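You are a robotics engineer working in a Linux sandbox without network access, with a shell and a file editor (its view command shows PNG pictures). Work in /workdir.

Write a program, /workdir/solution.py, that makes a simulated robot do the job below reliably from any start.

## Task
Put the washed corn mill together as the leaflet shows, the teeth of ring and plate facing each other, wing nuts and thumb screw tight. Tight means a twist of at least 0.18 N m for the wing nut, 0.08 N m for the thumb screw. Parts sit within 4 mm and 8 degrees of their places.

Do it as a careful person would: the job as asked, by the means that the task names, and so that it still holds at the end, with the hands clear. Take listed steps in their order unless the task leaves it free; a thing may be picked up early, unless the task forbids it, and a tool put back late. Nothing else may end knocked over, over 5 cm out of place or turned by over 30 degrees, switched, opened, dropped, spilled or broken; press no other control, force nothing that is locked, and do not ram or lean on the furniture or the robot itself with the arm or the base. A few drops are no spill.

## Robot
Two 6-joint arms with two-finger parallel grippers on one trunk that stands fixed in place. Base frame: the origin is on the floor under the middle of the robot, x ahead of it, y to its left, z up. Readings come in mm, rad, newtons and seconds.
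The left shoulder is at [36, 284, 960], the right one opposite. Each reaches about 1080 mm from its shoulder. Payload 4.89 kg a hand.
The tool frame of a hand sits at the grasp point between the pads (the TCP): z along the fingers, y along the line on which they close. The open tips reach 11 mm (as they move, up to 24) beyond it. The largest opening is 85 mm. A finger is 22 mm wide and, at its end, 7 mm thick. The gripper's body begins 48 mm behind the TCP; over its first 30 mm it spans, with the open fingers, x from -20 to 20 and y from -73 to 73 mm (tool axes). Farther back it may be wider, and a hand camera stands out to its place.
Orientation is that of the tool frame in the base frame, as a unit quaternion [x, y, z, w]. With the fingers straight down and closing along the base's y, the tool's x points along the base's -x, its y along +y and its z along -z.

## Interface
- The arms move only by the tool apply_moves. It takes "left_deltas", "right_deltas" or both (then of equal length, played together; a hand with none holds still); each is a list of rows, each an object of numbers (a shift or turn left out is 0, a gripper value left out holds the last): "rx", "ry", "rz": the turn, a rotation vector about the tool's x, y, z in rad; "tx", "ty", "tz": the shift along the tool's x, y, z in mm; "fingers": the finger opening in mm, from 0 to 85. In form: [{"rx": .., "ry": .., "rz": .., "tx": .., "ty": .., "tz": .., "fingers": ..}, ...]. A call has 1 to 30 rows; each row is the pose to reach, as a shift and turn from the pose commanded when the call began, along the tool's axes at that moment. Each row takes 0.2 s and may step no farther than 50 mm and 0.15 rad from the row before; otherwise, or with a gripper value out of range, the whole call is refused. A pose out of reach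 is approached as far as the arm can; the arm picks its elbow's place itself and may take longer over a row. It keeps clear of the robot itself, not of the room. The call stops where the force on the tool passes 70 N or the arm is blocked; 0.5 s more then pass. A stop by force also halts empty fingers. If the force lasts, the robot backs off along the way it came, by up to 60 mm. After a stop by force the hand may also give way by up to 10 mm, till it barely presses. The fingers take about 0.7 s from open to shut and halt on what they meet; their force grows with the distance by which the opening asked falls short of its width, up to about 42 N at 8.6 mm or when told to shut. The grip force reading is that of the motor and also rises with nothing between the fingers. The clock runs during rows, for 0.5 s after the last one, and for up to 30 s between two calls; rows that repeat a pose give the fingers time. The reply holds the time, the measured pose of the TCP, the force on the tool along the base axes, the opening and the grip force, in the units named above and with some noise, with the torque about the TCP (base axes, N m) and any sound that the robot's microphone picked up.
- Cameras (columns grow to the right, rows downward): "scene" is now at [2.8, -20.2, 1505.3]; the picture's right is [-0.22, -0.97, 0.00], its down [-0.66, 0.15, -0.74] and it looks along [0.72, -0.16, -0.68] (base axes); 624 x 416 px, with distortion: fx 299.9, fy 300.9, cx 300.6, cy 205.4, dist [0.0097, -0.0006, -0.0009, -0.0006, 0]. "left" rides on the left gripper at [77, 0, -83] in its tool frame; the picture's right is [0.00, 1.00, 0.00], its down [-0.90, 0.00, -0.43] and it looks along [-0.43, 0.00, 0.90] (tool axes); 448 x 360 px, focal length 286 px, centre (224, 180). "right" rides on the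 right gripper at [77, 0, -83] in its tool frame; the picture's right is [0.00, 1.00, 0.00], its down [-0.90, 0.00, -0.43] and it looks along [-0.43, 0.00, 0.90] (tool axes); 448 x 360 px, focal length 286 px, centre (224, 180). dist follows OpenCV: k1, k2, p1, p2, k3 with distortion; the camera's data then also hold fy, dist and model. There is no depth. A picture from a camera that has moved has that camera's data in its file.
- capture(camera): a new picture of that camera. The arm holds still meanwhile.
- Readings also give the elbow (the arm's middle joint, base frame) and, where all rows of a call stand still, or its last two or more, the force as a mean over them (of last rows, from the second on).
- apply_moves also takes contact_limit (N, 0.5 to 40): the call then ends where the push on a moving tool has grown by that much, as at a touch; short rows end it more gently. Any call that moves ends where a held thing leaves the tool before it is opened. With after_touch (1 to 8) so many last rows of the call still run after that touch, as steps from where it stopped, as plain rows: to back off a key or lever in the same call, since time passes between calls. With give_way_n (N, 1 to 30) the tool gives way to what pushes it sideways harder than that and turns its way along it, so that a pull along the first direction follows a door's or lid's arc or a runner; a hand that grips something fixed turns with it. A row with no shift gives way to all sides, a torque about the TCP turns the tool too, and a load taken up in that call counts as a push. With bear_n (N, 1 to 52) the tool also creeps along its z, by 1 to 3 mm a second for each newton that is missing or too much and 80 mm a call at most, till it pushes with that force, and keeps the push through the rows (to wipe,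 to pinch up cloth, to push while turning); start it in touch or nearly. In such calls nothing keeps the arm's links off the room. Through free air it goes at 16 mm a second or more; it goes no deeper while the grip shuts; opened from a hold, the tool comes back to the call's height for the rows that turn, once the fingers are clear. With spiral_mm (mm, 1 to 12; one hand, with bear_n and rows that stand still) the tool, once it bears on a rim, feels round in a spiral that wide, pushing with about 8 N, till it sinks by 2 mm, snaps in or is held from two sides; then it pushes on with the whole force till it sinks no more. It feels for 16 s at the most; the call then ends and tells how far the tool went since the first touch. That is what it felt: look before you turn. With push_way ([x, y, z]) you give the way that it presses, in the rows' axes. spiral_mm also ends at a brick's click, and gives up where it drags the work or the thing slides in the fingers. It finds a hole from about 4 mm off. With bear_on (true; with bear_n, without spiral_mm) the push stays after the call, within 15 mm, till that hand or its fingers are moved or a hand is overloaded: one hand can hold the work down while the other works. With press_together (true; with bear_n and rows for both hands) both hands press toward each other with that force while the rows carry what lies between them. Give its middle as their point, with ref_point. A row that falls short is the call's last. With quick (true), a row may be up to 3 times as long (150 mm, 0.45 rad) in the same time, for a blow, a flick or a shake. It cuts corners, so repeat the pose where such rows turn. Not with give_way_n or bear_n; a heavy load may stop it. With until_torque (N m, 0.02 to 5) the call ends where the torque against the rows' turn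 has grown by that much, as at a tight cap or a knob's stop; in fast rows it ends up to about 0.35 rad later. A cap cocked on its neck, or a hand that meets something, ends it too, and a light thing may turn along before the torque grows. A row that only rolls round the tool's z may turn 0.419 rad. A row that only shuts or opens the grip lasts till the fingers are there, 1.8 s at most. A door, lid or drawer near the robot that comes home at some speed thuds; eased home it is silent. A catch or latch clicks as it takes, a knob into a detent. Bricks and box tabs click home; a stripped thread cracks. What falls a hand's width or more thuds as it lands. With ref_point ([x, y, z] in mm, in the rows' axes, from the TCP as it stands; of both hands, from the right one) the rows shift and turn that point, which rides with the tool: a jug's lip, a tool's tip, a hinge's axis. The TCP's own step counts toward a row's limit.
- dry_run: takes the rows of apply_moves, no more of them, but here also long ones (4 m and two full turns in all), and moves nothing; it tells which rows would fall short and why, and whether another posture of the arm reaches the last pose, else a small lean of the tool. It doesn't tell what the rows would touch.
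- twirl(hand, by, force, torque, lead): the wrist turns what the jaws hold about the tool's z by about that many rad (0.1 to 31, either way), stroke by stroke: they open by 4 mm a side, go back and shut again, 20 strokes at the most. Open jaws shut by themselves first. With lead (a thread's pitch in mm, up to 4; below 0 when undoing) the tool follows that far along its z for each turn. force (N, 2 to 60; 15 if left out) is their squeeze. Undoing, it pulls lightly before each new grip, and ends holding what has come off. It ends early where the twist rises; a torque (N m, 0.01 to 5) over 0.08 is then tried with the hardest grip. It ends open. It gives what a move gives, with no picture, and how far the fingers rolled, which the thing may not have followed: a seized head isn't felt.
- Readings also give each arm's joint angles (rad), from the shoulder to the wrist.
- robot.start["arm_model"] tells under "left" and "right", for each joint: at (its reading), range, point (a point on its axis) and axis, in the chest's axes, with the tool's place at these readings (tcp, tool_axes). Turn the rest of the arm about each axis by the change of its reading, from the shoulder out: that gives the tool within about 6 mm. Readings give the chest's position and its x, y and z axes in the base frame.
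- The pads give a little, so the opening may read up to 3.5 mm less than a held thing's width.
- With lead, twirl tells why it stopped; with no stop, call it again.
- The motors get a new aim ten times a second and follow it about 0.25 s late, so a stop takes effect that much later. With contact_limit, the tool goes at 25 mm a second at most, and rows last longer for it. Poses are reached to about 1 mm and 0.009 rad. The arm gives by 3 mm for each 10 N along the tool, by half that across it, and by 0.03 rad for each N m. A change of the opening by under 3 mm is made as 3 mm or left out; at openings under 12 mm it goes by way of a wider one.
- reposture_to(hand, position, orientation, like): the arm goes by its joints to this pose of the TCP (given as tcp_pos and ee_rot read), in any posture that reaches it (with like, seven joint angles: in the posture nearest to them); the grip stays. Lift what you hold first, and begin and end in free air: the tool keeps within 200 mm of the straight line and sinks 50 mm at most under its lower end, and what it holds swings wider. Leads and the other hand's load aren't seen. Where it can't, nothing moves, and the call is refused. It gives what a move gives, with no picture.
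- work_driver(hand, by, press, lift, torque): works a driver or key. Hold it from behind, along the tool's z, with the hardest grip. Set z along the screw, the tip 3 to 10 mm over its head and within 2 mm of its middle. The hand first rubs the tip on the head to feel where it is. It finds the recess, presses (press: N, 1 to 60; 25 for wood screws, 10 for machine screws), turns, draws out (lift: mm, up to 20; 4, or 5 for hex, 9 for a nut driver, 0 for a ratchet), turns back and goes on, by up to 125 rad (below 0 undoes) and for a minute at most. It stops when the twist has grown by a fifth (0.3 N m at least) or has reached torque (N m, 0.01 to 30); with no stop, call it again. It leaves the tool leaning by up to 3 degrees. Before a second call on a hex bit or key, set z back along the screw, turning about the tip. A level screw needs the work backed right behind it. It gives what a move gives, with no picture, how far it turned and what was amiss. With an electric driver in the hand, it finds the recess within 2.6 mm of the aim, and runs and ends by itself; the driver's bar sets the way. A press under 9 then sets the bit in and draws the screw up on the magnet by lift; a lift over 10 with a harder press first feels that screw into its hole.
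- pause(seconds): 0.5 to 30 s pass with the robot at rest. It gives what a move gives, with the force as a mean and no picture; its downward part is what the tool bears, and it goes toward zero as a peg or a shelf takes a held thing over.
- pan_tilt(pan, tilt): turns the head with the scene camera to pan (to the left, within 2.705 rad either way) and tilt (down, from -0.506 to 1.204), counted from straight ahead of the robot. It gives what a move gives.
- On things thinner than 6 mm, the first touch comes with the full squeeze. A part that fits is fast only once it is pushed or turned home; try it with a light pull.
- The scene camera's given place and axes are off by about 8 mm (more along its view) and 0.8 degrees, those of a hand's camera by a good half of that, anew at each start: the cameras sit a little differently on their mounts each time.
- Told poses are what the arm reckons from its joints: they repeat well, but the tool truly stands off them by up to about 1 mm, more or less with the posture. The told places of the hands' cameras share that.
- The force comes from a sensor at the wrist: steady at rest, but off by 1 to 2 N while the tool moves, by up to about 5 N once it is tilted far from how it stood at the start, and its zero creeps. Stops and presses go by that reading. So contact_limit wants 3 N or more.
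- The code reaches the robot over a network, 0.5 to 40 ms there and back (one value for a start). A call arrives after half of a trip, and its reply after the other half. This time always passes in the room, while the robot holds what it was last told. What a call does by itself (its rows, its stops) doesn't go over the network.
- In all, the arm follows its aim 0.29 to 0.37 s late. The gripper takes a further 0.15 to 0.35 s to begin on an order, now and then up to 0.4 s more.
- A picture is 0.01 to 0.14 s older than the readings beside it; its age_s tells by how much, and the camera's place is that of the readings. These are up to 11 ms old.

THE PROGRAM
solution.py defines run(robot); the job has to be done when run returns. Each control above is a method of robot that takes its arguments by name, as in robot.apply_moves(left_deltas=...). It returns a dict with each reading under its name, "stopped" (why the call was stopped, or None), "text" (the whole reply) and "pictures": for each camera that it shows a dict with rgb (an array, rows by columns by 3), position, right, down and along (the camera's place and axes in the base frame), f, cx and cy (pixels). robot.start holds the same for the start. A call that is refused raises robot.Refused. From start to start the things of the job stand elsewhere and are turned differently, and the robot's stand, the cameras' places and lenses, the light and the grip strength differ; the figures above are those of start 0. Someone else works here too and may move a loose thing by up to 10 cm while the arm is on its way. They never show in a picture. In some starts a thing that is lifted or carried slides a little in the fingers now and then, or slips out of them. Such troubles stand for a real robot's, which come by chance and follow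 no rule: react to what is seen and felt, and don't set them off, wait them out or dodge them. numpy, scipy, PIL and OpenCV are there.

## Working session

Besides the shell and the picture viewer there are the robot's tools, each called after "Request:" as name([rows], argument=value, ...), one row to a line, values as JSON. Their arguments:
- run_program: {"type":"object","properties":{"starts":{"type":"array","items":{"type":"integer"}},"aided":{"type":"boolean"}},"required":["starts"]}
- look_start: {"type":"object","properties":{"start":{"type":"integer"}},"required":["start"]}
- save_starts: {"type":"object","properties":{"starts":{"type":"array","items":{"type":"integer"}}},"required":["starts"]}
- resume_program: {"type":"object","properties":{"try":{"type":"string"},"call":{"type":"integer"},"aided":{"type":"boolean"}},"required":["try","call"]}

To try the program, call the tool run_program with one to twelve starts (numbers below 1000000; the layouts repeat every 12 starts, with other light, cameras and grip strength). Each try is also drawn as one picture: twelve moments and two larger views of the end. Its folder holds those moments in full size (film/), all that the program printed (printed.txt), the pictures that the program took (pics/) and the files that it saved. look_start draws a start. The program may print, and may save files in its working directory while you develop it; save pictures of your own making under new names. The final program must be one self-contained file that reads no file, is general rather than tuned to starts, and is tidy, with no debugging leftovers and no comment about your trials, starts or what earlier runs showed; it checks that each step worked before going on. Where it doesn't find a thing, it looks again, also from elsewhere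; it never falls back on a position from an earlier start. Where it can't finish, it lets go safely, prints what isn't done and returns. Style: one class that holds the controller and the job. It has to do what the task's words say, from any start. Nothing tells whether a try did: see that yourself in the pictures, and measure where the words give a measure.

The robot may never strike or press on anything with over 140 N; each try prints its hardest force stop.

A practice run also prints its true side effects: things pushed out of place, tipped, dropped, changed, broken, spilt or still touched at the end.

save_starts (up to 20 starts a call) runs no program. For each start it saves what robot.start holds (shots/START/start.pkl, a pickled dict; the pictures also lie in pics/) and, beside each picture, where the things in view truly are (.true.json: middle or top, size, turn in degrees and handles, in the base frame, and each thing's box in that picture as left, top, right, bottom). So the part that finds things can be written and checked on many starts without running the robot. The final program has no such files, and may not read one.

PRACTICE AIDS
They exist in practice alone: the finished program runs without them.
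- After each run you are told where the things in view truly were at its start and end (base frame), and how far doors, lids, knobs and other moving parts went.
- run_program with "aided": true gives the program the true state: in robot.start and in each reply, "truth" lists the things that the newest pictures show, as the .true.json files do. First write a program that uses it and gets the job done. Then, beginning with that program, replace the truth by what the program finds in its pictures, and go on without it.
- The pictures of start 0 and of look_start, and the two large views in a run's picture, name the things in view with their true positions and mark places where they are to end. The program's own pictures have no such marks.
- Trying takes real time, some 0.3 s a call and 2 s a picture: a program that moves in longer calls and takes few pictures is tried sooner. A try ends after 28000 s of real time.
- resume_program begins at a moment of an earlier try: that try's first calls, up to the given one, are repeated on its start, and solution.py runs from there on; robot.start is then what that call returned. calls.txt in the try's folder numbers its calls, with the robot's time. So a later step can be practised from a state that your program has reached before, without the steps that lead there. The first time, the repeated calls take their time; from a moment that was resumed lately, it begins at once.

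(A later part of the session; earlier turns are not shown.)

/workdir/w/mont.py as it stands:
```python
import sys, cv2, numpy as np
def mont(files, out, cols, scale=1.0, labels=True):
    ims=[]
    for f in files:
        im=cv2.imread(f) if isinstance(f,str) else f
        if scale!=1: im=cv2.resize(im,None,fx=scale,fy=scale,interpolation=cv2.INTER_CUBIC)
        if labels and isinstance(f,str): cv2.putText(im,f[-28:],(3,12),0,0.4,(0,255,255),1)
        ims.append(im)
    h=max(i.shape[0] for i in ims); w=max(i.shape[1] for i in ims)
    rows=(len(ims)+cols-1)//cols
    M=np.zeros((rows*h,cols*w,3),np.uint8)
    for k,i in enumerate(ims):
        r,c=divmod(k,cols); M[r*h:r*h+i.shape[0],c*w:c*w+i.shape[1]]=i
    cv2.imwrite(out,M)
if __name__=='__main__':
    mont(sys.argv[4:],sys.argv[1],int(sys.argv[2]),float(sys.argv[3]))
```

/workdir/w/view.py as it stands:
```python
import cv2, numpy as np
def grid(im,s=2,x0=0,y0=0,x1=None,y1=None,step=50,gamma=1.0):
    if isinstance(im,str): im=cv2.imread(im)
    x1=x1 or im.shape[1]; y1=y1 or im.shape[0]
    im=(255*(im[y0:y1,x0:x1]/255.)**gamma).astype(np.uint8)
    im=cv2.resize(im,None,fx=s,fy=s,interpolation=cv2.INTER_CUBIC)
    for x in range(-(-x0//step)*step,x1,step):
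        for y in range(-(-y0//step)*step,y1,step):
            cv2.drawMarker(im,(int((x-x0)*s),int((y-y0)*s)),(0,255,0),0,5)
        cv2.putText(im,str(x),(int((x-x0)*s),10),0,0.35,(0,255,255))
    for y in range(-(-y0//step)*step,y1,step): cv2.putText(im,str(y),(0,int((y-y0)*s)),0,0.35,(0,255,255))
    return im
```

```bash
cd /workdir; cat src/j_job.py src/f_looking.py
```

```text
    # -------------------------------------------------------------------------------- the job

    def bring(self, part, aside=False):
        """Takes a part to its seat, or else to a place on the table from where it can go there.
        Where no hand can get at it, it makes room."""
        self.map_obstacles(part)
        plan, to_seat = self.plan_move(part, aside)
        if plan is None:
            hindrance = None if aside else self.hindrance(part)
            if hindrance is None:
                self.push_aside(part)
            else:
                self.put_aside(hindrance)
            return
        for visit in (plan.take, plan.put):
            self.find_ways(visit, self.best_way_out)
        try:
            self.take(part, plan.take)
            if to_seat:
                self.put(plan.put)
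            else:
                self.lay_down(plan.put)
        except Setback as setback:
            distrust(part.kind, plan.take.grasp, 0.15 if isinstance(setback, Slip) else 1.5)
            raise

    def put_aside(self, part):
        if not self.is_near_seat(part):
            self.examine(part)
        self.bring(part, aside=True)

    def in_the_way(self, part):
        """The loose parts that lie close to a part's way into its seat."""
        way = cKDTree(self.sweep_of(part))
        return [loose for loose in self.parts
                if loose is not part and not loose.fitted and loose.pose is not None
                and way.query(apply(loose.pose, loose.kind.coarse))[0].min() < 45]

    def recover(self):
        """Gets the hands into free air, and lays down what they hold."""
        for hand in self.hands:
            self.get_clear(hand)
        self.check_hold()
        if self.hold is None:
            return
        hold = self.hold
        grasp = SimpleNamespace(held=hold.held, tool=inverse(hold.held), grip=hold.grasp.grip, sound=True, cost=0)
        kind = with_grasps(SimpleNamespace(**vars(hold.part.kind)), [grasp])
        leans = [0 * Z] + [0.6 * direction(azimuth * DEG, np.pi / 2) for azimuth in range(0, 360, 90)]
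        stops = self.stopovers(kind, [grasp.tool[:3, :3] @ unit(lean - Z) for lean in leans])
        for stop in sorted(stops, key=lambda stop: stop.cost + stop.least[HANDS.index(hold.hand), 0]):
            site = stop.make()
            plan = self.plan_carry(site, site, [hold.hand])
            if plan is not None:
                self.lay_down(plan.put)
                return
        raise Setback(f"there is nowhere to lay the {kind.name} down")

    def advance(self, part):
        """Looks at a part and does the next thing that it needs."""
        if self.is_near_seat(part):
            self.inspect(part)
        if part.fitted:
            if not part.tight:
                self.tighten(part)
                self.doubted.append(part)
            return
        for loose in self.in_the_way(part):
            self.put_aside(loose)
        if not self.is_near_seat(part):
            self.examine(part)
            if self.is_near_seat(part):
                return
        self.bring(part)

    def undone(self):
        return [part for part in self.parts if not (part.fitted and part.tight)]

    def work(self):
        """Goes through the leaflet. A part is left behind only when it is seen to be in place."""
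        while self.doubted or self.undone():
            part = (self.doubted or self.undone())[0]
            part.steps += 1
            step_begins(self, part)  #DBG
            if part.steps > PATIENCE:
                raise Setback(f"the {part.kind.name} could not be fitted")
            try:
                self.recover()
                if self.doubted:
                    self.inspect(self.doubted.pop(0))
                else:
                    self.advance(part)
            except (Setback, self.robot.Refused) as setback:
                print(f"Setback: {setback}.")

    def withdraw(self):
        """Leaves the hands empty and clear of the work."""
        try:
            self.recover()
            for hand in self.hands:
                self.travel(hand, FOLDED)
        except (Setback, self.robot.Refused) as setback:
            print(f"Setback: {setback}.")

    def assemble(self):
        try:
            self.get_bearings()
            self.work()
        except (Setback, self.robot.Refused) as setback:
            print(f"Giving up: {setback}.")
        self.withdraw()
        names = [part.kind.name for part in self.undone()]
        print("Not done: " + ", ".join(names) if names else "The mill is put together.")

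    # -------------------------------------------------------------------------------- looking

    def picture(self, hand):
        data = self.robot.capture(camera=hand)["pictures"][hand]
        view = make_view(data)
        view.hand, view.opening = hand, self.opening(hand)
        view.tool = view.pose @ inverse(self.told_mount[hand])
        view.mount = self.mount[hand]
        view.pose = view.tool @ view.mount
        return view

    def viewpoint(self, hand, target, toward, distance, slack, size):
        """A clear posture in which the hand's camera sees a point from about a direction. Farther
        from the point than the size, nothing stands in the line of sight."""
        here, found = self.joints(hand), []
        for attempt in range(400):
            stray = self.random.normal(size=3) * slack * attempt / 800
            line_of_sight = -unit(toward + stray)
            camera = frame(line_of_sight, unit(self.random.normal(size=3)),
                           target - distance * line_of_sight) @ turn(-0.1 * X)
            between = target - np.arange(size + 20, distance, 10)[:, None] * line_of_sight
            if np.any(self.cloud.query(between, distance_upper_bound=16)[0] < 16):
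                continue
            for side in (1, -1):
                joints = joints_for(hand, camera @ inverse(CAMERA_MOUNT), side)
                if joints is not None:
                    cost = effort(here, joints) + 8 * angle_between(toward, -line_of_sight)
                    found.append((cost, joints))
        for _, joints in sorted(found, key=lambda item: item[0])[:150]:
            if all(self.may_travel(hand, joints, opening, margin=TRAVEL_MARGIN + 5)
                   for opening in (OPEN, self.opening(hand))):
                return joints
        return None

    def look(self, hand, target, toward, distance, slack=0.35, size=999.0):
        """A picture of a point from about a direction, or None if the hand cannot get there."""
        joints = self.viewpoint(hand, target, toward, distance, slack, size)
        if joints is None:
            return None
        self.take_turn(hand)
        if not self.travel(hand, joints):
            return None
        if self.opening(hand) < OPEN - 5:
            self.set_fingers(hand, OPEN)
        return self.picture(hand)

    def nearest_hands(self, point, hands):
        return sorted(hands, key=lambda hand: norm(apply(MIRROR[hand], ARM_BASE) - point))

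    def take_turn(self, hand):
        """Folds the other arm away so that this one has the table to itself."""
        if effort(self.joints(other(hand)), FOLDED) > 0.2 and not self.travel(other(hand), FOLDED):
            raise Setback(f"the {other(hand)} arm cannot get out of the way")

    def placed(self, *without):
        """The solids on the bench with their poses."""
        return [(MILL, self.bench), (STANDS, self.bench)] + [
            (part.kind.shape, part.pose) for part in self.parts
            if part.pose is not None and all(part is not gone for gone in without)]

    def map_obstacles(self, *without):
        points = np.vstack([apply(where, skin(shape)) for shape, where in self.placed(*without)])
        self.cloud = cKDTree(points)
        self.tall_things = cKDTree(thin_out(points[points[:, 2] > self.bench[2, 3] + 25][::5, :2], 4))

    def find_mill(self):
        """Finds the bench with the head camera and confirms it with a hand camera."""
        for hand in HANDS:
            self.travel(hand, FOLDED)
            self.set_fingers(hand, OPEN)
        pan = self.state["head pan, tilt"][0]
        for glance in (0, 0.5, -0.5, 1.0, -1.0):
            self.state = self.robot.pan_tilt(pan=pan + glance, tilt=0.7)
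            scene = make_view(self.robot.capture(camera="scene")["pictures"]["scene"])
            score, self.bench = find_bench(scene)
            if score < 0.25:
                continue
            self.room = room_boxes(find_leaflet([scene], self.bench))
            self.map_obstacles()
            target = apply(self.bench, (-110, 0, 0))
            hand = self.nearest_hands(target, HANDS)[0]
            view = self.look(hand, target, self.bench[:3, :3] @ direction(2.6, 0.3), 430)
            if view is not None:
                score, self.bench = find_bench(view)
                if score > 0.25:
                    self.map_obstacles()
                    return view
            self.travel(hand, FOLDED)
        raise Setback("the mill is nowhere to be seen")

    def calibrate(self, views, spreads):
        """Fits the bench and the mounts of the hand cameras to pictures of the mill."""
        def mount(x, hand):
            return self.told_mount[hand] @ small_move(x[6 + 6 * HANDS.index(hand):][:6])

        def place(x, view):
            return inverse(view.tool @ mount(x, view.hand)) @ level @ small_move(x[:6])

        level = pose(spin(2, turn_of(self.bench)[2]), (*self.bench[:2, 3], TABLE_TOP))
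        start = np.concatenate([six_of(inverse(level) @ self.bench)] + [
            six_of(inverse(self.told_mount[hand]) @ self.mount[hand]) for hand in HANDS])
        sightings = [(view, shape, partial(place, view=view), ())
                     for view in views for shape in (MILL, STANDS)]
        x = fit_edges(sightings, [10, 10, 1, 1e-4, 1e-4, 0.02] + [3, 3, 6, 0.01, 0.01, 0.01] * 2,
                      spreads, start)
        self.bench = level @ small_move(x[:6])
        self.mount = {hand: mount(x, hand) for hand in HANDS}
        for view in views:
            view.mount = self.mount[view.hand]
            view.pose = view.tool @ view.mount

    def study_mill(self, hand, views):
        """Looks at the mill from all round to calibrate a hand's camera; adds to the views."""
        target, side = apply(self.bench, (0, -20, 120)), 1 if hand == "left" else -1
        for azimuth, lean in ((30, 15), (65, 55), (5, 62), (-50, 50)):
            toward = self.bench[:3, :3] @ direction(np.pi - side * azimuth * DEG, lean * DEG)
            view = self.look(hand, target, toward, 250)
            if view is not None:
                views.append(view)
        own = [view for view in views if view.hand == hand]
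        if len(own) >= 3:
            self.calibrate(views, (8, 6, 4, 3, 2, 1.5, 1, 0.7, 0.7))
            self.map_obstacles()
            print(hand, np.array([support(MILL, self.bench, [v]) for v in own]), six_of(self.bench), six_of(inverse(self.told_mount[hand]) @ self.mount[hand]) * [1, 1, 1, 57, 57, 57])  #DBG
            if support(MILL, self.bench, own) > 0.3:
                self.hands.append(hand)

    def scan(self, targets, toward=Z):
        """Pictures from above of points of the bench, each by the nearest hand."""
        views = []
        for hand in sorted(self.hands, key=lambda hand: -effort(self.joints(hand), FOLDED)):
            views += [self.look(hand, target, toward, 310, slack=0.6)
                      for target in apply(self.bench, targets)
                      if self.nearest_hands(target, self.hands)[0] == hand]
        return [view for view in views if view is not None]

    def get_bearings(self):
        views = [self.find_mill()]
        for hand in self.nearest_hands(self.bench[:3, 3], HANDS):
            self.study_mill(hand, views)
        if not self.hands:
            raise Setback("no hand camera shows the mill clearly")
        self.room = room_boxes(find_leaflet(views, self.bench))
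        self.find_in(views + self.scan(SCAN_POINTS))

    def sort_out(self, views, without=None):
        """Prepares views for a search by masking what is known."""
        for view in views:
            read_paints(view, self.bench, self.room)
            mask_known(view, self.placed(without)[2:])

    def candidates(self, kind, views):
        """Likenesses and poses of what may be a part, from the usual ways to lie to the odd ones."""
        if kind.name in STANDS_HOLD:
            where = self.bench @ STANDS_HOLD[kind.name]
            yield recognise(kind, apply(where, kind.shape.middle), views, self.bench, self.placed()[:2], 0, [where])
        floor = apply(self.bench, grid_of(*WORK_AREA, [min(kind.shape.radius, 50) * 0.4]))
        spots = likely_spots(kind, views, floor, {"brass": 5, "steel": 4}.get(kind.paint, 3))
        found = sorted((recognise(kind, spot, views, self.bench, self.placed()[:1]) for spot in spots),
                       key=by_score)
        while found and found[-1][0] > PLAINLY_LIKE:
            yield found.pop()
        aloft = apply(self.bench, grid_of(*ON_THE_MILL))
        held_up = np.isfinite(self.cloud.query(aloft, distance_upper_bound=kind.shape.radius)[0])
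        found += [recognise_tumbled(kind, spot, views, self.bench, self.neighbours(None, spot))
                  for spot in spots[:3] + likely_spots(kind, views, aloft, 2 * (len(views) > 1), held_up)]
        yield from sorted(found, key=by_score, reverse=True)

    def find_in(self, views, least=LIKE_ENOUGH):
        """Looks in pictures for all parts whose place is not known."""
        self.sort_out(views)
        missing = [part for part in self.parts if part.pose is None and views]
        for part in sorted(missing, key=lambda part: SEARCH_ORDER.index(part.kind.name)):
            tried = []  #DBG
            for score, where in self.candidates(part.kind, views):
                tried.append(score)  #DBG
                if score > least:
                    middle = apply(where, part.kind.shape.middle)
                    score -= 0.08 * sum(norm(middle - spot) < 30 for spot in part.dead_ends[-4:])
                if score > least and self.better_match(part, score, where, views) is None:
                    part.pose = where
                    for view in views:
                        view.free &= ~cover(view, bodies(part.kind.shape, where), 2)
                    break
            print("found", part.kind.name, np.array(tried), err(self, part.kind, part.pose))  #DBG

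    def lookalikes(self, part):
        """The other small, loose parts with a part's paint."""
        return [rival for rival in self.parts if rival is not part and not rival.fitted
                and rival.kind.paint == part.kind.paint and rival.kind.shape.radius < 40]

    def better_match(self, part, score, where, views):
        """A part of another kind that is more like the thing that was taken for this one."""
        spot = apply(where, part.kind.shape.middle)
        rivals = {rival.kind.name: rival for rival in self.lookalikes(part) if rival.kind is not part.kind}
        for rival in rivals.values():
            if recognise(rival.kind, spot, views, self.bench, self.placed()[:1])[0] > score:
                print("  rather", rival.kind.name, "than", part.kind.name, round(score, 2))  #DBG
                return rival
        return None

    def look_with_any(self, target, toward, distance, **options):
        views = (self.look(hand, target, toward, distance, **options)
                 for hand in self.nearest_hands(target, self.hands))
        return next(([view] for view in views if view is not None), [])

    def search(self, part):
        """Scans the bench for a part, outward from where it was and round the mill, then again from
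        other sides. A faint likeness counts only when a whole scan has shown nothing better."""
        near = 0 * Z if part.last_seen is None else apply(inverse(self.bench), part.last_seen) * (1, 1, 0)
        targets = [near] + sorted(SCAN_POINTS, key=lambda point: norm(point - near))
        for toward in (Z, direction(2.0, 0.6), direction(-2.0, 0.6)):
            views = []
            for first in range(0, len(targets), 2):
                views += self.scan(targets[first:first + 2], self.bench[:3, :3] @ toward)
                for azimuth, lean in ROUND_THE_MILL if first == 2 else ():
                    aside = self.bench[:3, :3] @ direction(azimuth * DEG, lean * DEG)
                    views += self.look_with_any(apply(self.bench, (0, -20, 60)) + 40 * aside, aside, 300, slack=0.8)
                self.find_in(views, LIKE_ENOUGH if first + 2 >= len(targets) else PLAINLY_LIKE)
                if part.pose is not None:
                    return
        raise Setback(f"the {part.kind.name} is nowhere to be seen")

    def close_views(self, part):
        """Two near pictures of a part from different sides."""
        kind, middle = part.kind, apply(part.pose, part.kind.shape.middle)
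        upright = abs(part.pose[2, 2]) > 0.9
        axis = self.bench[:3, 0] if upright else part.pose[:3, 2]
        azimuth = np.arctan2(axis[1], axis[0]) + np.pi / 2 * (upright or not kind.teeth)
        views, lean = [], 0.7 if kind.teeth else 0.5
        for round_, lean in [(0, lean), (180, lean)] + [(round_, 1.05) for round_ in (90, 0, 45, 180, 270)]:
            views += self.look_with_any(middle, direction(azimuth + round_ * DEG, lean), 235,
                                        slack=1.2, size=kind.shape.radius)
            if len(views) == 2:
                break
        return views

    def neighbours(self, part, point, reach=90):
        return [(shape, where) for shape, where in self.placed(part)
                if norm(apply(where, shape.middle) - point) < shape.radius + reach]

    def examine(self, part):
        """Measures a loose part's pose from close by, and searches for it if it is gone."""
        kind = part.kind
        for _ in range(4):
            if part.pose is None:
                self.map_obstacles()
                self.search(part)
            if self.is_near_seat(part):
                return
            spot = part.last_seen = apply(part.pose, kind.shape.middle)
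            self.map_obstacles()
            views, blockers = self.close_views(part), self.neighbours(part, spot)
            self.sort_out(views, part)
            score, where = recognise(kind, spot, views, self.bench, blockers, 3, [part.pose])
            if where is not None:
                tumbled = recognise_tumbled(kind, spot, views, self.bench, blockers, [where])
                print("  tumbled", round(score, 2), round(tumbled[0], 2), round(difference(kind, where, tumbled[1])))  #DBG
                score, where = tumbled if tumbled[0] > 1.06 * score else (score, where)
            print("examined", kind.name, len(views), round(score, 2), err(self, kind, where))  #DBG
            [show(view, [(kind.shape, where)]) for view in views if where is not None]  #DBG
            part.dead_ends.append(spot)
            part.pose = where if score > LIKE_ENOUGH else None
            if part.pose is not None and self.better_match(part, score, where, views):
                for mistaken in [part] + self.lookalikes(part):
                    mistaken.pose = None
            if part.pose is None:
                self.find_in(views, PLAINLY_LIKE)
            elif norm(apply(where, kind.shape.middle) - spot) < 25:
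                grounded = set_on_floor(kind, where, self.bench)
                part.pose, part.dead_ends = grounded if abs(grounded - where)[2, 3] < 3 else where, []
                return
        raise Setback(f"the {kind.name} cannot be made out")

    def inspect(self, part):
        """Measures a part that is near its seat, and notes whether it sits there."""
        shape, (seat, out) = part.kind.shape, self.seat_of(part)
        self.map_obstacles()
        views = self.close_views(part)
        if not views:
            raise Setback(f"no camera gets a look at the {part.kind.name}")
        blockers = self.neighbours(part, part.pose[:3, 3])
        for view in views:
            view.pose = inverse(self.drift(view, [(shape, part.pose)])) @ view.pose
        usual = support(MILL, self.bench, views, self.placed()[1:])
        for view in views:
            note_known(view, blockers)
        expected = tally(shape, part.pose, views, blockers)[1]

        def rate(where):
            sunk = max(-(where - seat)[:3, 3] @ out - 1.5, 0)
            return support(shape, where, views, blockers, 0.8 * expected) - 0.1 * sunk

        fits = [fit_pose(shape, start, views, [2] * 3 + [1.5 / shape.radius] * 3, (3, 2, 1.2, 0.8), blockers)
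                for start in self.likely_poses(part)]
        shown, where = max(((rate(fit) - 0.04 * (fit is not fits[0]), fit) for fit in fits), key=by_score)
        first = shown  #DBG
        if part.fell:
            askew, there = settle(part.kind, [where], views, blockers, rate, 16)
            shown, where = max((shown, where), (askew - 0.08, there), key=by_score)
        print("  inspect", len(views), round(first, 2), round(shown, 2), "mill", round(usual, 2), (where - seat)[:3, 3] @ self.bench[:3, :3], turn_of(where @ inverse(nearest_alike(part, seat, where))) / DEG, err(self, part.kind, where))  #DBG
        for view in views:  #DBG
            show(view, [(shape, where)], blockers)  #DBG
        off = (where - seat)[:3, 3]
        tilt = norm(turn_of(where @ inverse(nearest_alike(part, seat, where))))
        part.pose = where if shown > (0.66 if part.fell else 0.6) * usual else None
        part.fitted = (part.pose is not None and norm(off - (off @ out) * out) < 3.5 and tilt < 8 * DEG
                       and off @ out < (2.2 if part.tight else part.guided - 1))

    def likely_poses(self, part):
        """Where a part may be that was left near its seat."""
        seat, out = self.seat_of(part)
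        seated = nearest_alike(part, seat, part.pose)
        poses = [part.pose] + [shift(along * out) @ seated for along in (0, 4, 8)]
        if part.kind.name == "ring":
            poses += [shift(along * out - RING_DROP * Z) @ seated for along in (8, 13, 19, 25, 31, 37)]
        return [where @ turn(angle * DEG * Z) for where in poses for angle in range(0, 180 if part.thread else 1, 30)]
```

```bash
cd /workdir; cat src/e_motion.py; cat w/p4.py; cat w/t10.py; cat w/t4.py; cat w/build.py w/final.py
```

```text
class Setback(Exception):
    """A step did not come out as it should."""


class Slip(Setback):
    """A part has slipped in the fingers, or out of them."""


class MillAssembler:
    """Moves the arms, finds the parts and puts them together."""

    def __init__(self, robot):
        self.robot = robot
        self.state = dict(robot.start)
        self.random = np.random.default_rng(0)
        self.aim = {hand: self.tool(hand) for hand in HANDS}
        self.told_mount = {hand: inverse(self.tool(hand))
                           @ make_view(robot.start["pictures"][hand]).pose for hand in HANDS}
        self.mount = dict(self.told_mount)
        self.hands = []
        self.parts = leaflet_steps()
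        self.doubted = []
        self.hold = None
        self.bench = None
        self.room = None
        self.cloud = None
        self.tall_things = None

    # ------------------------------------------------------------------------------- readings

    def tool(self, hand):
        return pose(Rotation.from_quat(self.state[hand + "_ee_rot"]).as_matrix(),
                    self.state[hand + "_tcp_pos"])

    def joints(self, hand):
        return np.delete(self.state[hand + "_joint angles"], 2)

    def side(self, hand):
        return 1 if self.joints(hand)[4] > 0 else -1

    def opening(self, hand):
        return float(np.clip(self.state[hand + "_gripper_width"], 0, OPEN + 0.5))

    def force(self, hand):
        return np.array(self.state[hand + "_contact_force"], float)

    def torque(self, hand):
        return np.array(self.state[hand + "_ft_torque"], float)

    # ------------------------------------------------------------------------------ clearance

    def room_distance(self, points):
        frames, low, high = self.room
        frames = frames @ inverse(self.bench)
        local = points @ frames[:, :3, :3].transpose(0, 2, 1) + frames[:, None, :3, 3]
        return box_distance(local, low[:, None], high[:, None]).min(axis=0)

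    def arm_is_clear(self, hand, tool, chain, margin=15.0):
        balls = ARM_BLEND @ chain
        ends = apply(tool, [(0, 0, 0), (0, 45, -55), (0, -45, -55), (77, 0, -95)])
        if gap_to(OPEN_HAND, (balls[LONG_LINKS] - tool[:3, 3]) @ tool[:3, :3]) < 68:
            return False
        others = (FOLDED_ARMS[other(hand)] if self.bench is not None
                  else arm_points(other(hand), self.joints(other(hand))))
        if norm(np.vstack([balls, ends])[:, None] - others).min() < 190:
            return False
        if box_distance(np.vstack([balls[11:], ends])[:, None], *TRUNK).min() < 90:
            return False
        if self.bench is None:
            return True
        return bool(np.all(self.room_distance(balls) > ARM_RADII + 12)
                    and np.all(self.cloud.query(balls, distance_upper_bound=110)[0] > ARM_RADII + margin))

    def points_clearance(self, points, enough):
        return min(enough, self.room_distance(points).min(),
                   self.cloud.query(points, distance_upper_bound=enough)[0].min())

    def nearest_to_hand(self, tool, boxes, enough):
        """The hand's distance from the room and the things, up to what is enough, and the point
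        of a thing that is so near, if any."""
        low, high = boxes
        least, culprit = min(enough, self.room_distance(apply(tool, corners_of(low, high))).min()), None
        middles, radii = apply(tool, (low + high) / 2), norm(high - low) / 2 + enough
        near = self.cloud.query(middles, distance_upper_bound=radii.max())[0] < radii
        for box in np.nonzero(near)[0]:
            if least < 0:
                break
            points = self.cloud.data[self.cloud.query_ball_point(middles[box], radii[box])]
            gaps = box_distance((points - tool[:3, 3]) @ tool[:3, :3], low[box], high[box])
            if gaps.min() < least:
                least, culprit = gaps.min(), points[gaps.argmin()]
        return least, culprit

    def hand_clearance(self, tool, boxes, enough):
        return self.nearest_to_hand(tool, boxes, enough)[0]

    def may_travel(self, hand, joints, opening, load=None, margin=TRAVEL_MARGIN):
        """Whether a posture lies in free air. The load is given as points in the tool frame."""
        tool, chain = arm_chain(hand, joints)
        if not self.arm_is_clear(hand, tool, chain):
            return False
        if self.bench is None:
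            return True
        boxes = hand_boxes(opening, opening)
        lowest = (TRAVEL_HEIGHT if load is None else CARRY_HEIGHT) + margin - TRAVEL_MARGIN
        if apply(tool, corners_of(*boxes))[:, 2].min() < lowest:
            return False
        if load is not None:
            points = apply(tool, load)
            if points[:, 2].min() < lowest or self.points_clearance(points, margin) < margin:
                return False
        return self.hand_clearance(tool, boxes, margin) >= margin

    # ---------------------------------------------------------------------------------- moves

    def send(self, hand, tools, fingers=None, **options):
        """Plays tool poses as rows. Tells whether the hand got to the last one."""
        for first in range(0, len(tools), 30):
            rows = [dict(zip(("tx", "ty", "tz", "rx", "ry", "rz"),
                             six_of(inverse(self.aim[hand]) @ tool).round(5).tolist()))
                    for tool in tools[first:first + 30]]
            if fingers is not None:
                rows[0]["fingers"] = float(np.clip(fingers, 0, OPEN))
            self.state = self.robot.apply_moves(**{hand + "_deltas": rows}, **options)
            if self.state["stopped"] or any(words in self.state["text"] for words in ("out of reach", "leant")):
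                self.aim[hand] = self.aim_after_stop(hand, tools[first:first + 30])
                return False
            self.aim[hand] = tools[first + len(rows) - 1]
        if apart(self.aim[hand], self.tool(hand)) > 8:
            self.aim[hand] = self.tool(hand)
            return False
        return True

    def aim_after_stop(self, hand, tools):
        """After a touch the commanded pose lies on the rows' line, else it is the measured one."""
        tool = self.tool(hand)
        if "on the row's line" not in self.state["text"]:
            return tool
        aim = min(polyline([self.aim[hand]] + tools, 0.2), key=lambda there: apart(there, tool))
        return aim if apart(aim, tool) < 8 else tool

    def follow(self, hand, waypoints, step=20.0, **options):
        """Moves the tool in straight lines."""
        return self.send(hand, polyline([self.aim[hand]] + waypoints, step), **options)

    def set_fingers(self, hand, opening):
        self.send(hand, [self.aim[hand]], fingers=opening)

    def load(self, hand):
        """Points of the part that a hand holds, in its tool frame."""
        if self.hold is None or self.hold.hand != hand:
            return None
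        return apply(self.hold.held, self.hold.part.kind.coarse)

    def leg_is_clear(self, hand, start, goal):
        opening, load = self.opening(hand), self.load(hand)
        for a, b in itertools.pairwise(legs(start, goal)):
            count = int(np.abs(b - a) @ JOINT_LEVER / 25) + 2
            for share in self.random.permutation(np.linspace(0, 1, count)[1:]):
                if not self.may_travel(hand, a + share * (b - a), opening, load):
                    return False
        return True

    def route(self, hand, start, goal):
        """Postures from start to goal with clear legs between them, grown from both ends."""
        if self.leg_is_clear(hand, start, goal):
            return [start, goal]
        trees = [[start]], [[goal]]
        for attempt in range(500):
            grown, facing = trees[attempt % 2], trees[1 - attempt % 2]
            path = grown[self.random.integers(len(grown))]
            via = path[-1] + self.random.normal(size=6) * (0.1 + attempt / 400) / JOINT_WEIGHT ** 0.5
            via[1:3] += (FOLDED[1:3] - via[1:3]) * self.random.uniform(0, 0.5)
            via = np.clip(via, JOINT_LOW, JOINT_HIGH)
            if abs(via[4]) < 0.3 or not self.leg_is_clear(hand, path[-1], via):
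                continue
            grown.append(path + [via])
            nearest = min(facing, key=lambda p: effort(p[-1], via))
            if self.leg_is_clear(hand, nearest[-1], via):
                whole = grown[-1] + nearest[::-1]
                return self.shortened(hand, whole[::-1] if attempt % 2 else whole)
        return None

    def shortened(self, hand, path):
        for skip in range(len(path) - 1, 1, -1):
            if self.leg_is_clear(hand, path[0], path[skip]):
                return path[:1] + self.shortened(hand, path[skip:])
        return path if len(path) < 3 else path[:1] + self.shortened(hand, path[1:])

    def risk(self, tools, load):
        """For each tool pose: how bad it would be if the load fell from there."""
        middle = (load.min(axis=0) + load.max(axis=0)) / 2
        points = np.array(tools)[:, :3] @ np.r_[middle, 1]
        local = apply(inverse(self.bench), points)
        beside = self.tall_things.query(points[:, :2])[0] - min(norm(load - middle).max(), 50)
        astray = np.maximum(box_distance(local[:, :2], *SAFE_AREA), 0)
        return (local[:, 2] / 130) ** 2 + np.clip(4 - beside / 5, 0, 6) + np.minimum(astray / 30, 6) ** 2

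    def made_safer(self, hand, path, load):
        """Bends a loaded arm's path toward where a fall would do little harm."""
        def risk(postures):
            return sum(30 + np.abs(b - a) @ JOINT_LEVER * self.risk(
                [arm_chain(hand, joints)[0] for joints in np.linspace(a, b, 7)], load).mean()
                for leg in itertools.pairwise(postures) for a, b in itertools.pairwise(legs(*leg)))

        least = risk(path)
        for _ in range(300):
            first = self.random.integers(len(path) - 1)
            last = min(first + self.random.integers(1, 4), len(path) - 1)
            near = self.random.dirichlet(np.ones(last + 1 - first)) @ path[first:last + 1]
            tool = shift(self.random.normal(size=3) * (90, 60, 40)) @ arm_chain(hand, near)[0]
            via = joints_for(hand, tool, 1 if near[4] > 0 else -1)
            if via is None or abs(via[4]) < 0.3:
                continue
            trial = path[:first + 1] + [via] + path[last:]
            if (risk(trial) < least and self.leg_is_clear(hand, path[first], via)
                    and self.leg_is_clear(hand, via, path[last])):
                path, least = trial, risk(trial)
        return path

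    def travel(self, hand, goal):
        """Takes the arm to a posture through free air. Tells whether it got there."""
        load = self.load(hand)
        for _ in range(3):
            path = self.route(hand, self.joints(hand), goal)
            if path is None:
                print("  no route", self.joints(hand), goal, [self.may_travel(hand, j, self.opening(hand), self.load(hand)) for j in (self.joints(hand), goal)])  #DBG
                return False
            if load is not None:
                path = self.made_safer(hand, path, load)
            tools = [tool for leg in itertools.pairwise(path) for a, b in itertools.pairwise(legs(*leg))
                     for tool in sweep(hand, a, b, 44 if load is None else 28)]
            if self.send(hand, line(self.aim[hand], tools[0], 48, 0.145) + tools[1:] + tools[-1:]):
                self.aim[hand] = tools[-1] @ small_move(0.5 * six_of(inverse(tools[-1]) @ self.tool(hand)))
                return True
            if self.state["stopped"]:
                return False
        return False
exec(open('/workdir/w/p1.py').read().split("if __name__")[0])
import builtins
V=len(sys.argv)>2
def print(*a,**k):
    if V: builtins.print(*a,**k,flush=True)
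# p4.py 3,8:4,6:5 [v]
for a in sys.argv[1].split(','):
    k,*only=map(int,a.split(':')); m=world(k)
    for i,p in enumerate(m.parts):
        if not only or i in only:
            t=time.time(); o=[]
            def aside(q):
                m.map_obstacles(q); pl,_=m.plan_move(q,True); o.append('aside %s %s'%(q.kind.name,tellp(pl)))
                if pl: q.pose=pl.put.pose
            for q in m.in_the_way(p): aside(q)
            for hop in range(5):
                m.map_obstacles(p); pl,seat=m.plan_move(p,False)
                if pl is None:
                    try: aside(m.hindrance(p)); continue
                    except Setback as e: o.append(str(e)); break
                if seat: o.append(tellp(pl)); break
                p.pose=pl.put.pose; o.append('VIA '+tellp(pl)+' up%s'%p.pose[2,:3].round(1))
            if len(o)>1 or pl is None or pl.cost>8 or V: builtins.print(k,i,p.kind.name[:5],' >> '.join(o),'%.0fs'%(time.time()-t),flush=True)
        p.pose=m.seat_of(p)[0]; p.fitted=True

# practice-only: lets go of the load at random moments to exercise the recovery
DROPS=2; TIGHTEN=False; LOOK=True; FUSE=(1,17); ONLY=None
class Clumsy(MillAssembler):
    def send(s,hand,tools,fingers=None,**o):
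        h=s.hold
        if h is None or h.hand!=hand or fingers is not None: return super().send(hand,tools,fingers,**o)
        if not hasattr(h,'fuse'): h.fuse=s.dice.uniform(*FUSE) if getattr(h.part,'drops',0)<DROPS else 1e9
        prev=s.aim[hand]
        for k,t in enumerate(tools):
            h.fuse-=max(0.2,apart(prev,t)/25*('contact_limit' in o)); prev=t
            if h.fuse<0: break
        else: return super().send(hand,tools,fingers,**o)
        a=max(k-4,0)
        if a and not super().send(hand,tools[:a],**o): return False
        T=tools[a:k+(2 if 'contact_limit' in o else 4)]
        rows=[dict(zip(("tx","ty","tz","rx","ry","rz"),six_of(inverse(s.aim[hand])@t).round(5).tolist())) for t in T]
        rows[k-a]['fingers']=min(h.opening+14,85)
        s.robot.apply_moves(**{hand+'_deltas':rows},**o)
        s.state=s.robot.apply_moves(**{hand+'_deltas':[dict(fingers=0)]}); s.aim[hand]=s.tool(hand)
        s.state['stopped']='left the tool'; h.fuse=1e9; h.part.drops=getattr(h.part,'drops',0)+1; SETBACKS[0]-=1; h.part.steps=min(h.part.steps,2)
        s.fell=h.part,apply(tools[k]@h.held,h.part.kind.shape.middle)
        print('DROP',h.part.kind.name,'from',apply(inverse(s.bench),s.fell[1]).round())
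        return False
    def recover(s):
        super().recover()
        if getattr(s,'fell',None) and LOOK:
            (part,at),s.fell=s.fell,None; s.map_obstacles(); s.robot.tag='drop%d %s'%(s.robot.n,part.kind.name); at=at*(1,1,0)+(0,0,760); t=None
            for toward in (direction(np.pi,0.3),direction(2.1,0.8),direction(-2.1,0.8)):
                for hand in s.nearest_hands(at,s.hands):
                    if s.look(hand,at,s.bench[:3,:3]@toward,300,slack=0.6) is not None: break
                tr=[t for t in s.robot.truth or [] if t['name']==NAME.get(part.kind.name,part.kind.name) and all(p is part or p.pose is None or p.kind is not part.kind or norm(apply(p.pose,p.kind.shape.middle)-t['centre'])>10 for p in s.parts)]
                if tr: t=tr[0]; at=np.array(t['centre'])
            print('LANDED',s.robot.tag,t and (apply(inverse(s.bench),at).round(),t['size'],t.get('tilt')),'near seat' if part.pose is not None else ''); s.robot.tag=''; checkpoint(s)
    def scan(s,targets,toward=Z):
        return super().scan(targets,toward) if toward[2]>0.99 else []
MillAssembler=Clumsy
def run(robot):
    m=begin(robot); MOST[0]=2; m.dice=np.random.default_rng(int(abs(robot.start['pictures']['left']['rgb'].sum())) if CK is None else CKN)
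    try:
        if CK is None: m.get_bearings()
        for p in m.parts:
            if not TIGHTEN and p.thread: p.guided_=p.guided
        if not TIGHTEN: m.undone=lambda:[p for p in m.parts if not p.fitted and not getattr(p,'skip',0)]
        while m.undone():
            try: m.work()
            except Setback as e:
                p=m.undone()[0]; print('SKIP',p.kind.name,e); m.doubted=[]
                for q in m.parts:
                    if q is p or q.on is p or q.kind.name in {'auger':('plate','collar','spacer','crank','thumb screw'),'yoke':('wing nut',)}.get(p.kind.name,()): q.skip=1
                if m.hold: h=m.hold.hand; m.hold.part.pose=None; m.hold=None; m.set_fingers(h,85)
        m.withdraw()
    except Exception: print(traceback.format_exc())
    dump(m,m.robot)

def run(robot):
    m=begin(robot); MOST[0]=4
    if CK is not None: m.get_bearings=lambda:None
    try: m.assemble()
    except Exception: print(traceback.format_exc())
    dump(m,m.robot)
import sys,glob
# build.py driver [run call]
s=''.join(open(f).read() for f in sorted(glob.glob('/workdir/src/*.py')))+open('/workdir/w/dev.py').read()
if len(sys.argv)>2:
    d=glob.glob(f'/workdir/runs/{sys.argv[2]}*')[0]; s+='CK=%r\nCKN=%s\n'%(open(f'{d}/ck{sys.argv[3]}.pkl','rb').read(),sys.argv[3])
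open('/workdir/solution.py','w').write(s+open(f'/workdir/w/{sys.argv[1]}.py').read())
import glob
s=''.join(l for f in sorted(glob.glob('/workdir/src/*.py')) for l in open(f) if not l.rstrip().endswith('#DBG'))
open('/workdir/solution.py','w').write(s+'\n\ndef run(robot):\n    MillAssembler(robot).assemble()\n')
```

```bash
cd /workdir; mkdir -p /tmp/src_bak7 && cp src/*.py /tmp/src_bak7/; cat w/p1.py | head -60; export OMP_NUM_THREADS=1; timeout 500 python w/p4.py 6:5 v 2>&1 | cut -c1-260 | tail -30
```

```text
exec(open('/workdir/w/off.py').read())
class Fake:
    start=pickle.load(open('/workdir/shots/0/start.pkl','rb'))
def world(k):
    d=pickle.load(open(f'/workdir/w/lay{k}.pkl','rb')); m=MillAssembler(Fake); m.bench=d['bench']; m.room=room_boxes(d['leaflet'])
    m.hands=['left'] if k==4 else list(HANDS); F=list(d['found'])
    for p in m.parts:
        i=[n for n,_ in F].index(p.kind.name); W=F.pop(i)[1]
        if k==8 and p.kind.name=='spacer': W=resting(p.kind,X,(-66+180)*DEG,np.array((680.5,-313,750)),m.bench)
        pts=apply(W,p.kind.points); dz=(floor_under(m.bench,pts)-pts[:,2]).max()
        if p.kind.name=='ring': W=m.bench@RING_IN_RACK
        p.pose=shift(dz*Z)@W if dz>-3 else W
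    return m
if __name__=='__main__':
  names=sys.argv[2].split(',') if len(sys.argv)>2 else None
  for k in map(int,sys.argv[1].split(',')):
    m=world(k)
    for p in m.parts:
        if names is None or p.kind.name[:4] in names:
            t=time.time(); m.map_obstacles(p)
            pl=m.plan_carry(m.lying_site(p.kind,p.pose),m.seat_site(p))
            print(k,p.kind.name[:5],tellp(pl),'%.0fs'%(time.time()-t),flush=True)
        p.pose=m.seat_of(p)[0]; p.fitted=True
  chain 15 r 1.0 w26 ox-0 d11.0 | lean8 az89 s1 c5.9 | lean8 az-179 s1 c6.0 [0, 28]
  chain 10 r 10.3 w20 ox6 d4.5 | lean29 az-117 s1 c2.4 | lean30 az-149 s1 c2.4 >> r 6.8 w34 ox-5 d4.5 | lean65 az-59 s1 c1.5 | lean24 az-164 s1 c3.8 [0, 3, 1]
  plan r 6.7 w34 ox-8 d4.5 | lean65 az-59 s1 c4.4 | lean24 az-149 s1 c2.2
6 5 wing  aside crank r 1.0 w26 ox-0 d11.0 | lean8 az89 s1 c5.9 | lean8 az-179 s1 c6.0 >> VIA r 10.3 w20 ox6 d4.5 | lean29 az-117 s1 c2.4 | lean30 az-149 s1 c2.4 up[0. 1. 0.] >> r 6.7 w34 ox-8 d4.5 | lean65 az-59 s1 c4.4 | lean24 az-149 s1 c2.2 13s
```

```bash
cd /workdir; cat w/dev.py; cat w/off.py | head -80
```

```text
# ================= development harness (not part of the final program)
import pickle, time, traceback
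np.set_printoptions(precision=2,suppress=True,linewidth=160)
W_BENCH=shift((880,-30.5,740.3))
def true_world(robot):
    t=[t for t in robot.start['truth'] if t['name']=='crank'][0]
    R=turn(Z*(t['yaw']+90)*DEG); return shift(np.array(t['centre'])-apply(R,[925,-359,830]))@R
class Tap:
    def __init__(s,r): s.r=r; s.start=r.start; s.Refused=r.Refused; s.n=0; s.log=[]; s.state=r.start; s.tag=''; s.truth=r.start.get('truth')
    def __getattr__(s,name):
        def call(**kw):
            out=getattr(s.r,name)(**kw); s.n+=1
            if out.get('truth'): s.truth=out['truth']
            if name=='capture':
                s.log.append(dict(n=s.n,cam=kw['camera'],tag=s.tag,truth=out.get('truth'),data={k:v for k,v in out['pictures'][kw['camera']].items() if k!='rgb'},state={k:v for k,v in s.state.items() if k not in('pictures','text','truth')}))
            elif 'clock' in out: s.state=out
            with open('calls.pkl','ab') as f: pickle.dump(dict(s.log[-1],name=name) if name=='capture' else dict(n=s.n,name=name,kw={k:np.array([list(r.values())[:6] for r in v],np.float32) if k.endswith('deltas') else v for k,v in kw.items()},state={k:v for k,v in out.items() if k not in('pictures','text','truth')}),f)
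            if out.get('stopped') or any(w in out['text'] for w in('out of reach','leant','sound','heard')):
                print(f'[{s.n}]',name,'|'.join(l for l in out['text'].split('\n') if not l.startswith(('left_','right_','chest','head','clock','left joints','right joints','stops so','hardest'))))
            return out
        return call
def dump(m,tap):
    pickle.dump(tap.log,open('log.pkl','wb')); pickle.dump(dict(told=m.told_mount,mount=m.mount,bench=m.bench,hands=m.hands),open('cal.pkl','wb'))
NAME={'auger':'feed auger','ring':'grinding ring','plate':'grinding plate','collar':'brass collar','spacer':'nylon spacer','lid':'wooden hopper lid','cup':'small enamel cup'}
def err(m,kind,W):
    if W is None: return ''
    c=apply(W,kind.shape.middle); s='at %s up %s'%(apply(inverse(m.bench),c).round(1),W[2,:3].round(2))
    tr=[np.array(t['centre']) for t in m.robot.truth or [] if t['name']==NAME.get(kind.name,kind.name)]
    return s+(' err %s'%min((c-t for t in tr),key=norm).round(1) if tr else '')
def tell(v):
    z=v.tool[:3,2]; return 'lean%d az%d s%d c%.1f'%(angle_between(-z,Z)/DEG,np.arctan2(-z[1],-z[0])/DEG,v.side,v.clearance)
def tellp(pl):
    if pl is None: return 'NONE'
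    g=pl.take.grasp; a=apply(g.held,g.grip.at)
    return '%s %.1f w%d ox%.0f d%.1f | %s | %s'%(pl.take.hand[0],pl.cost,g.grip.width,a[0],tip_reach(g.grip.width)-a[2],tell(pl.take),tell(pl.put))
SHOWN=[0]
def show(v,items,blockers=()):
    im=cv2.resize((255*(v.image[...,::-1]/255.)**0.7).astype(np.uint8),None,fx=2,fy=2,interpolation=cv2.INTER_CUBIC)
    for i,(sh,T) in enumerate(items):
        bl=[x for j,x in enumerate(items) if j!=i] if blockers is True else blockers
        for p in (outline(v,sh,inverse(v.pose)@T,bl,most=300).pixels+0.5)*2-0.5: cv2.circle(im,tuple((p*16).astype(int)),10,(0,255,0) if i==0 else (255,0,255),-1,cv2.LINE_AA,4)
    c=np.clip((project(v,apply(items[0][1],items[0][0].middle))*2).astype(int),(200,200),(696,520))
    SHOWN[0]+=1; cv2.imwrite('v%03d_%d_%d.jpg'%(SHOWN[0],*c),im)
def checkpoint(m,**extra):
    n=m.robot.n; print('== checkpoint',n,'clock',m.state['clock'],'cpu %.0f'%time.process_time(),'pic',SHOWN[0],'MB',__import__('resource').getrusage(0).ru_maxrss//1024)
    pickle.dump(dict(told=m.told_mount,mount=m.mount,bench=m.bench,hands=m.hands,room=m.room,aim=m.aim,hold=m.hold and dict(vars(m.hold),part=[p is m.hold.part for p in m.parts].index(True)),extra=extra,
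        parts=[{k:v for k,v in vars(p).items() if k in('pose','fitted','tight','last_seen','fell')} for p in m.parts]),open(f'ck{n}.pkl','wb'))
def restore(m,f):
    d=pickle.loads(f); m.told_mount,m.mount,m.bench,m.hands,m.room,m.aim=[d[k] for k in('told','mount','bench','hands','room','aim')]
    if d.get('hold'): m.hold=SimpleNamespace(**dict(d['hold'],part=m.parts[d['hold']['part']]))
    for p,q in zip(m.parts,d['parts']): vars(p).update(q)
    m.map_obstacles(); return d['extra']
CK=None
def begin(robot):
    global print
    import builtins,re
    log=open('log.txt','w')
    def print(*a,**k): SETBACKS[0]+=str(a[0]).startswith('Setback'); log.write(re.sub(r' +',' ',' '.join(map(str,a))).replace('[ ','[').replace(' ]',']')+'\n'); log.flush()
    tap=Tap(robot)
    if CK is not None:
        d=dict(f=1,cx=1,cy=1,rgb=np.zeros((4,4,3)),right=X,down=Y,along=Z,position=X)
        tap.start=dict(robot.start,pictures=dict(left=d,right=d))
        if 'left_tcp_pos' not in tap.start: tap.start=dict(tap.pause(seconds=0.5),pictures=dict(left=d,right=d))
        tap.n+=CKN
    m=MillAssembler(tap); m.extra=restore(m,CK) if CK is not None else None
    return m

SETBACKS=[0]; MOST=[6]
def step_begins(m,part):
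    if part.steps==1: print('#####',part.kind.name); SETBACKS[0]=0
    checkpoint(m)
    if SETBACKS[0]>=MOST[0]: raise Setback('dev limit')
import sys, glob, json, pickle, os, time
sys.path.insert(0,'/workdir/w')
src=''.join(open(f).read() for f in sorted(glob.glob('/workdir/src/*.py')))+open('/workdir/w/dev.py').read()
open(f'/tmp/_all{os.getpid()%4}.py','w').write(src)
exec(compile(src,f'/tmp/_all{os.getpid()%4}.py','exec'))
from mont import mont
from view import grid
def load_run(d):
    d=glob.glob(f'/workdir/runs/{d}*')[0]
    log=pickle.load(open(d+'/log.pkl','rb'))
    F=[f for f in sorted(glob.glob(d+'/pics/*.png'),key=lambda f:int(os.path.basename(f).split('_')[0])) if '/000_' not in f]
    F=F[len(F)-len(log):]
    V=[]; cal=pickle.load(open(d+'/cal.pkl','rb')) if os.path.exists(d+'/cal.pkl') else {}
    TM=cal.get('told',{h:CAMERA_MOUNT for h in HANDS}); MM=cal.get('mount',TM)
    for e,f in zip(log,F):
        bgr=cv2.imread(f); v=make_view(dict(e['data'],rgb=bgr[...,::-1])); v.bgr=bgr; v.tag=e['tag']; v.e=e; v.file=f; v.n=e['n']
        if e['cam']!='scene':
            v.hand=e['cam']; v.opening=e['state'][v.hand+'_gripper_width']; v.tool=v.pose@inverse(TM[v.hand])
            v.mount=MM[v.hand]; v.bench=cal.get('bench'); v.pose=v.tool@v.mount
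        V.append(v)
    return V

def draw(v,items,s=3,crop=None,size=None,blockers=(),gamma=1):
    """items: (shape, pose in base)"""
    ms=[outline(v,sh,inverse(v.pose)@T,blockers,most=900) for sh,T in items]
    px=np.vstack([m.pixels for m in ms])
    H,W=v.bgr.shape[:2]
    if crop is None:
        if len(ms[0].pixels)==0: return np.zeros((10,10,3),np.uint8)
        lo=np.maximum(ms[0].pixels.min(0)-12,0).astype(int); hi=np.minimum(ms[0].pixels.max(0)+12,(W,H)).astype(int)
    else: lo=np.array(crop[:2]);hi=np.array(crop[2:])
    if size: s=min(size[0]/(hi[0]-lo[0]),size[1]/(hi[1]-lo[1]))
    im=cv2.resize((255*(v.bgr[lo[1]:hi[1],lo[0]:hi[0]]/255.)**gamma).astype(np.uint8),None,fx=s,fy=s,interpolation=cv2.INTER_CUBIC)
    for p in (px-lo+0.5)*s-0.5: cv2.circle(im,tuple((p*16).astype(int)),12,(0,255,0),-1,cv2.LINE_AA,4)
    return im
def set_mount(V,M):
    for v in V:
        if v.hand in M: v.mount=M[v.hand]; v.pose=v.tool@v.mount
def tune(build,P,pairs,steps=(1,0.5,0.25),keys=None,spread=0.8):
    """pairs: list of (view, pose in camera, blockers)"""
    def sc(P):
        sh=build(P); a=b=0
        for v,T,bl in pairs:
            m=outline(v,sh,T,bl,most=5000); a+=edge_support(v,m,spread)@m.lengths; b+=m.lengths.sum()
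        return a/b
    best=sc(P)
    for st in steps:
        for k in keys or P:
            for sg in(1,-1):
                ok=False
                for _ in range(4):
                    Q=dict(P); Q[k]+=sg*st; s=sc(Q)
                    if s>best: best=s; P=Q; ok=True
                    else: break
                if ok: break
    return P,best
def ortho(v,T,plane_axis,val,ur,vr,s=4):
    # resample picture on a plane of frame T
    u=np.arange(ur[0],ur[1],1/s); w=np.arange(vr[1],vr[0],-1/s)
    U,Wv=np.meshgrid(u,w); pts=np.insert(np.stack([U,Wv],-1),plane_axis,val,axis=-1)
    px=project(v,apply(T,pts)); im=cv2.remap(v.bgr,px.astype(np.float32),None,cv2.INTER_CUBIC)
    st=10 if s>=4 else 20
    for a in range(int(np.ceil(ur[0]/st))*st,int(ur[1]),st):
        cv2.putText(im,str(a),(int((a-ur[0])*s)-8,10),0,0.35,(0,255,255))
        for b in range(int(np.ceil(vr[0]/st))*st,int(vr[1]),st):
            cv2.drawMarker(im,(int((a-ur[0])*s),int((vr[1]-b)*s)),(0,255,0),0,3)
    for b in range(int(np.ceil(vr[0]/st))*st,int(vr[1]),st): cv2.putText(im,str(b),(0,int((vr[1]-b)*s)+3),0,0.35,(0,255,255))
    return im
def bundle(build,P,groups,spreads=(2,1.5,1,0.7,0.7),keys=None,pd=2.0,mounts=False,verbose=True):
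    """groups: list of dict(views,T,doubt(6),blockers). Fits dims P, poses and optionally mounts."""
    keys=list(P) if keys is None else keys; P=dict(P); P0=dict(P); nk=len(keys); n=nk+18*len(groups)
    for sp in spreads:
        sh=build(P); D=[]
        for k in keys:
            s2=build({**P,k:P[k]+0.002}); d,i=cKDTree(s2.points).query(sh.points); D.append(np.where((d<0.02)[:,None],s2.points[i]-sh.points,0)/0.002)
        D=np.array(D); tree=cKDTree(sh.points); rows=[]
        for gi,g in enumerate(groups):
            for v in g['views']:
                C=inverse(v.pose)@g['T']; m=outline(v,sh,C,g.get('blockers',()),most=3000)
                if len(m.points)<5: continue
```

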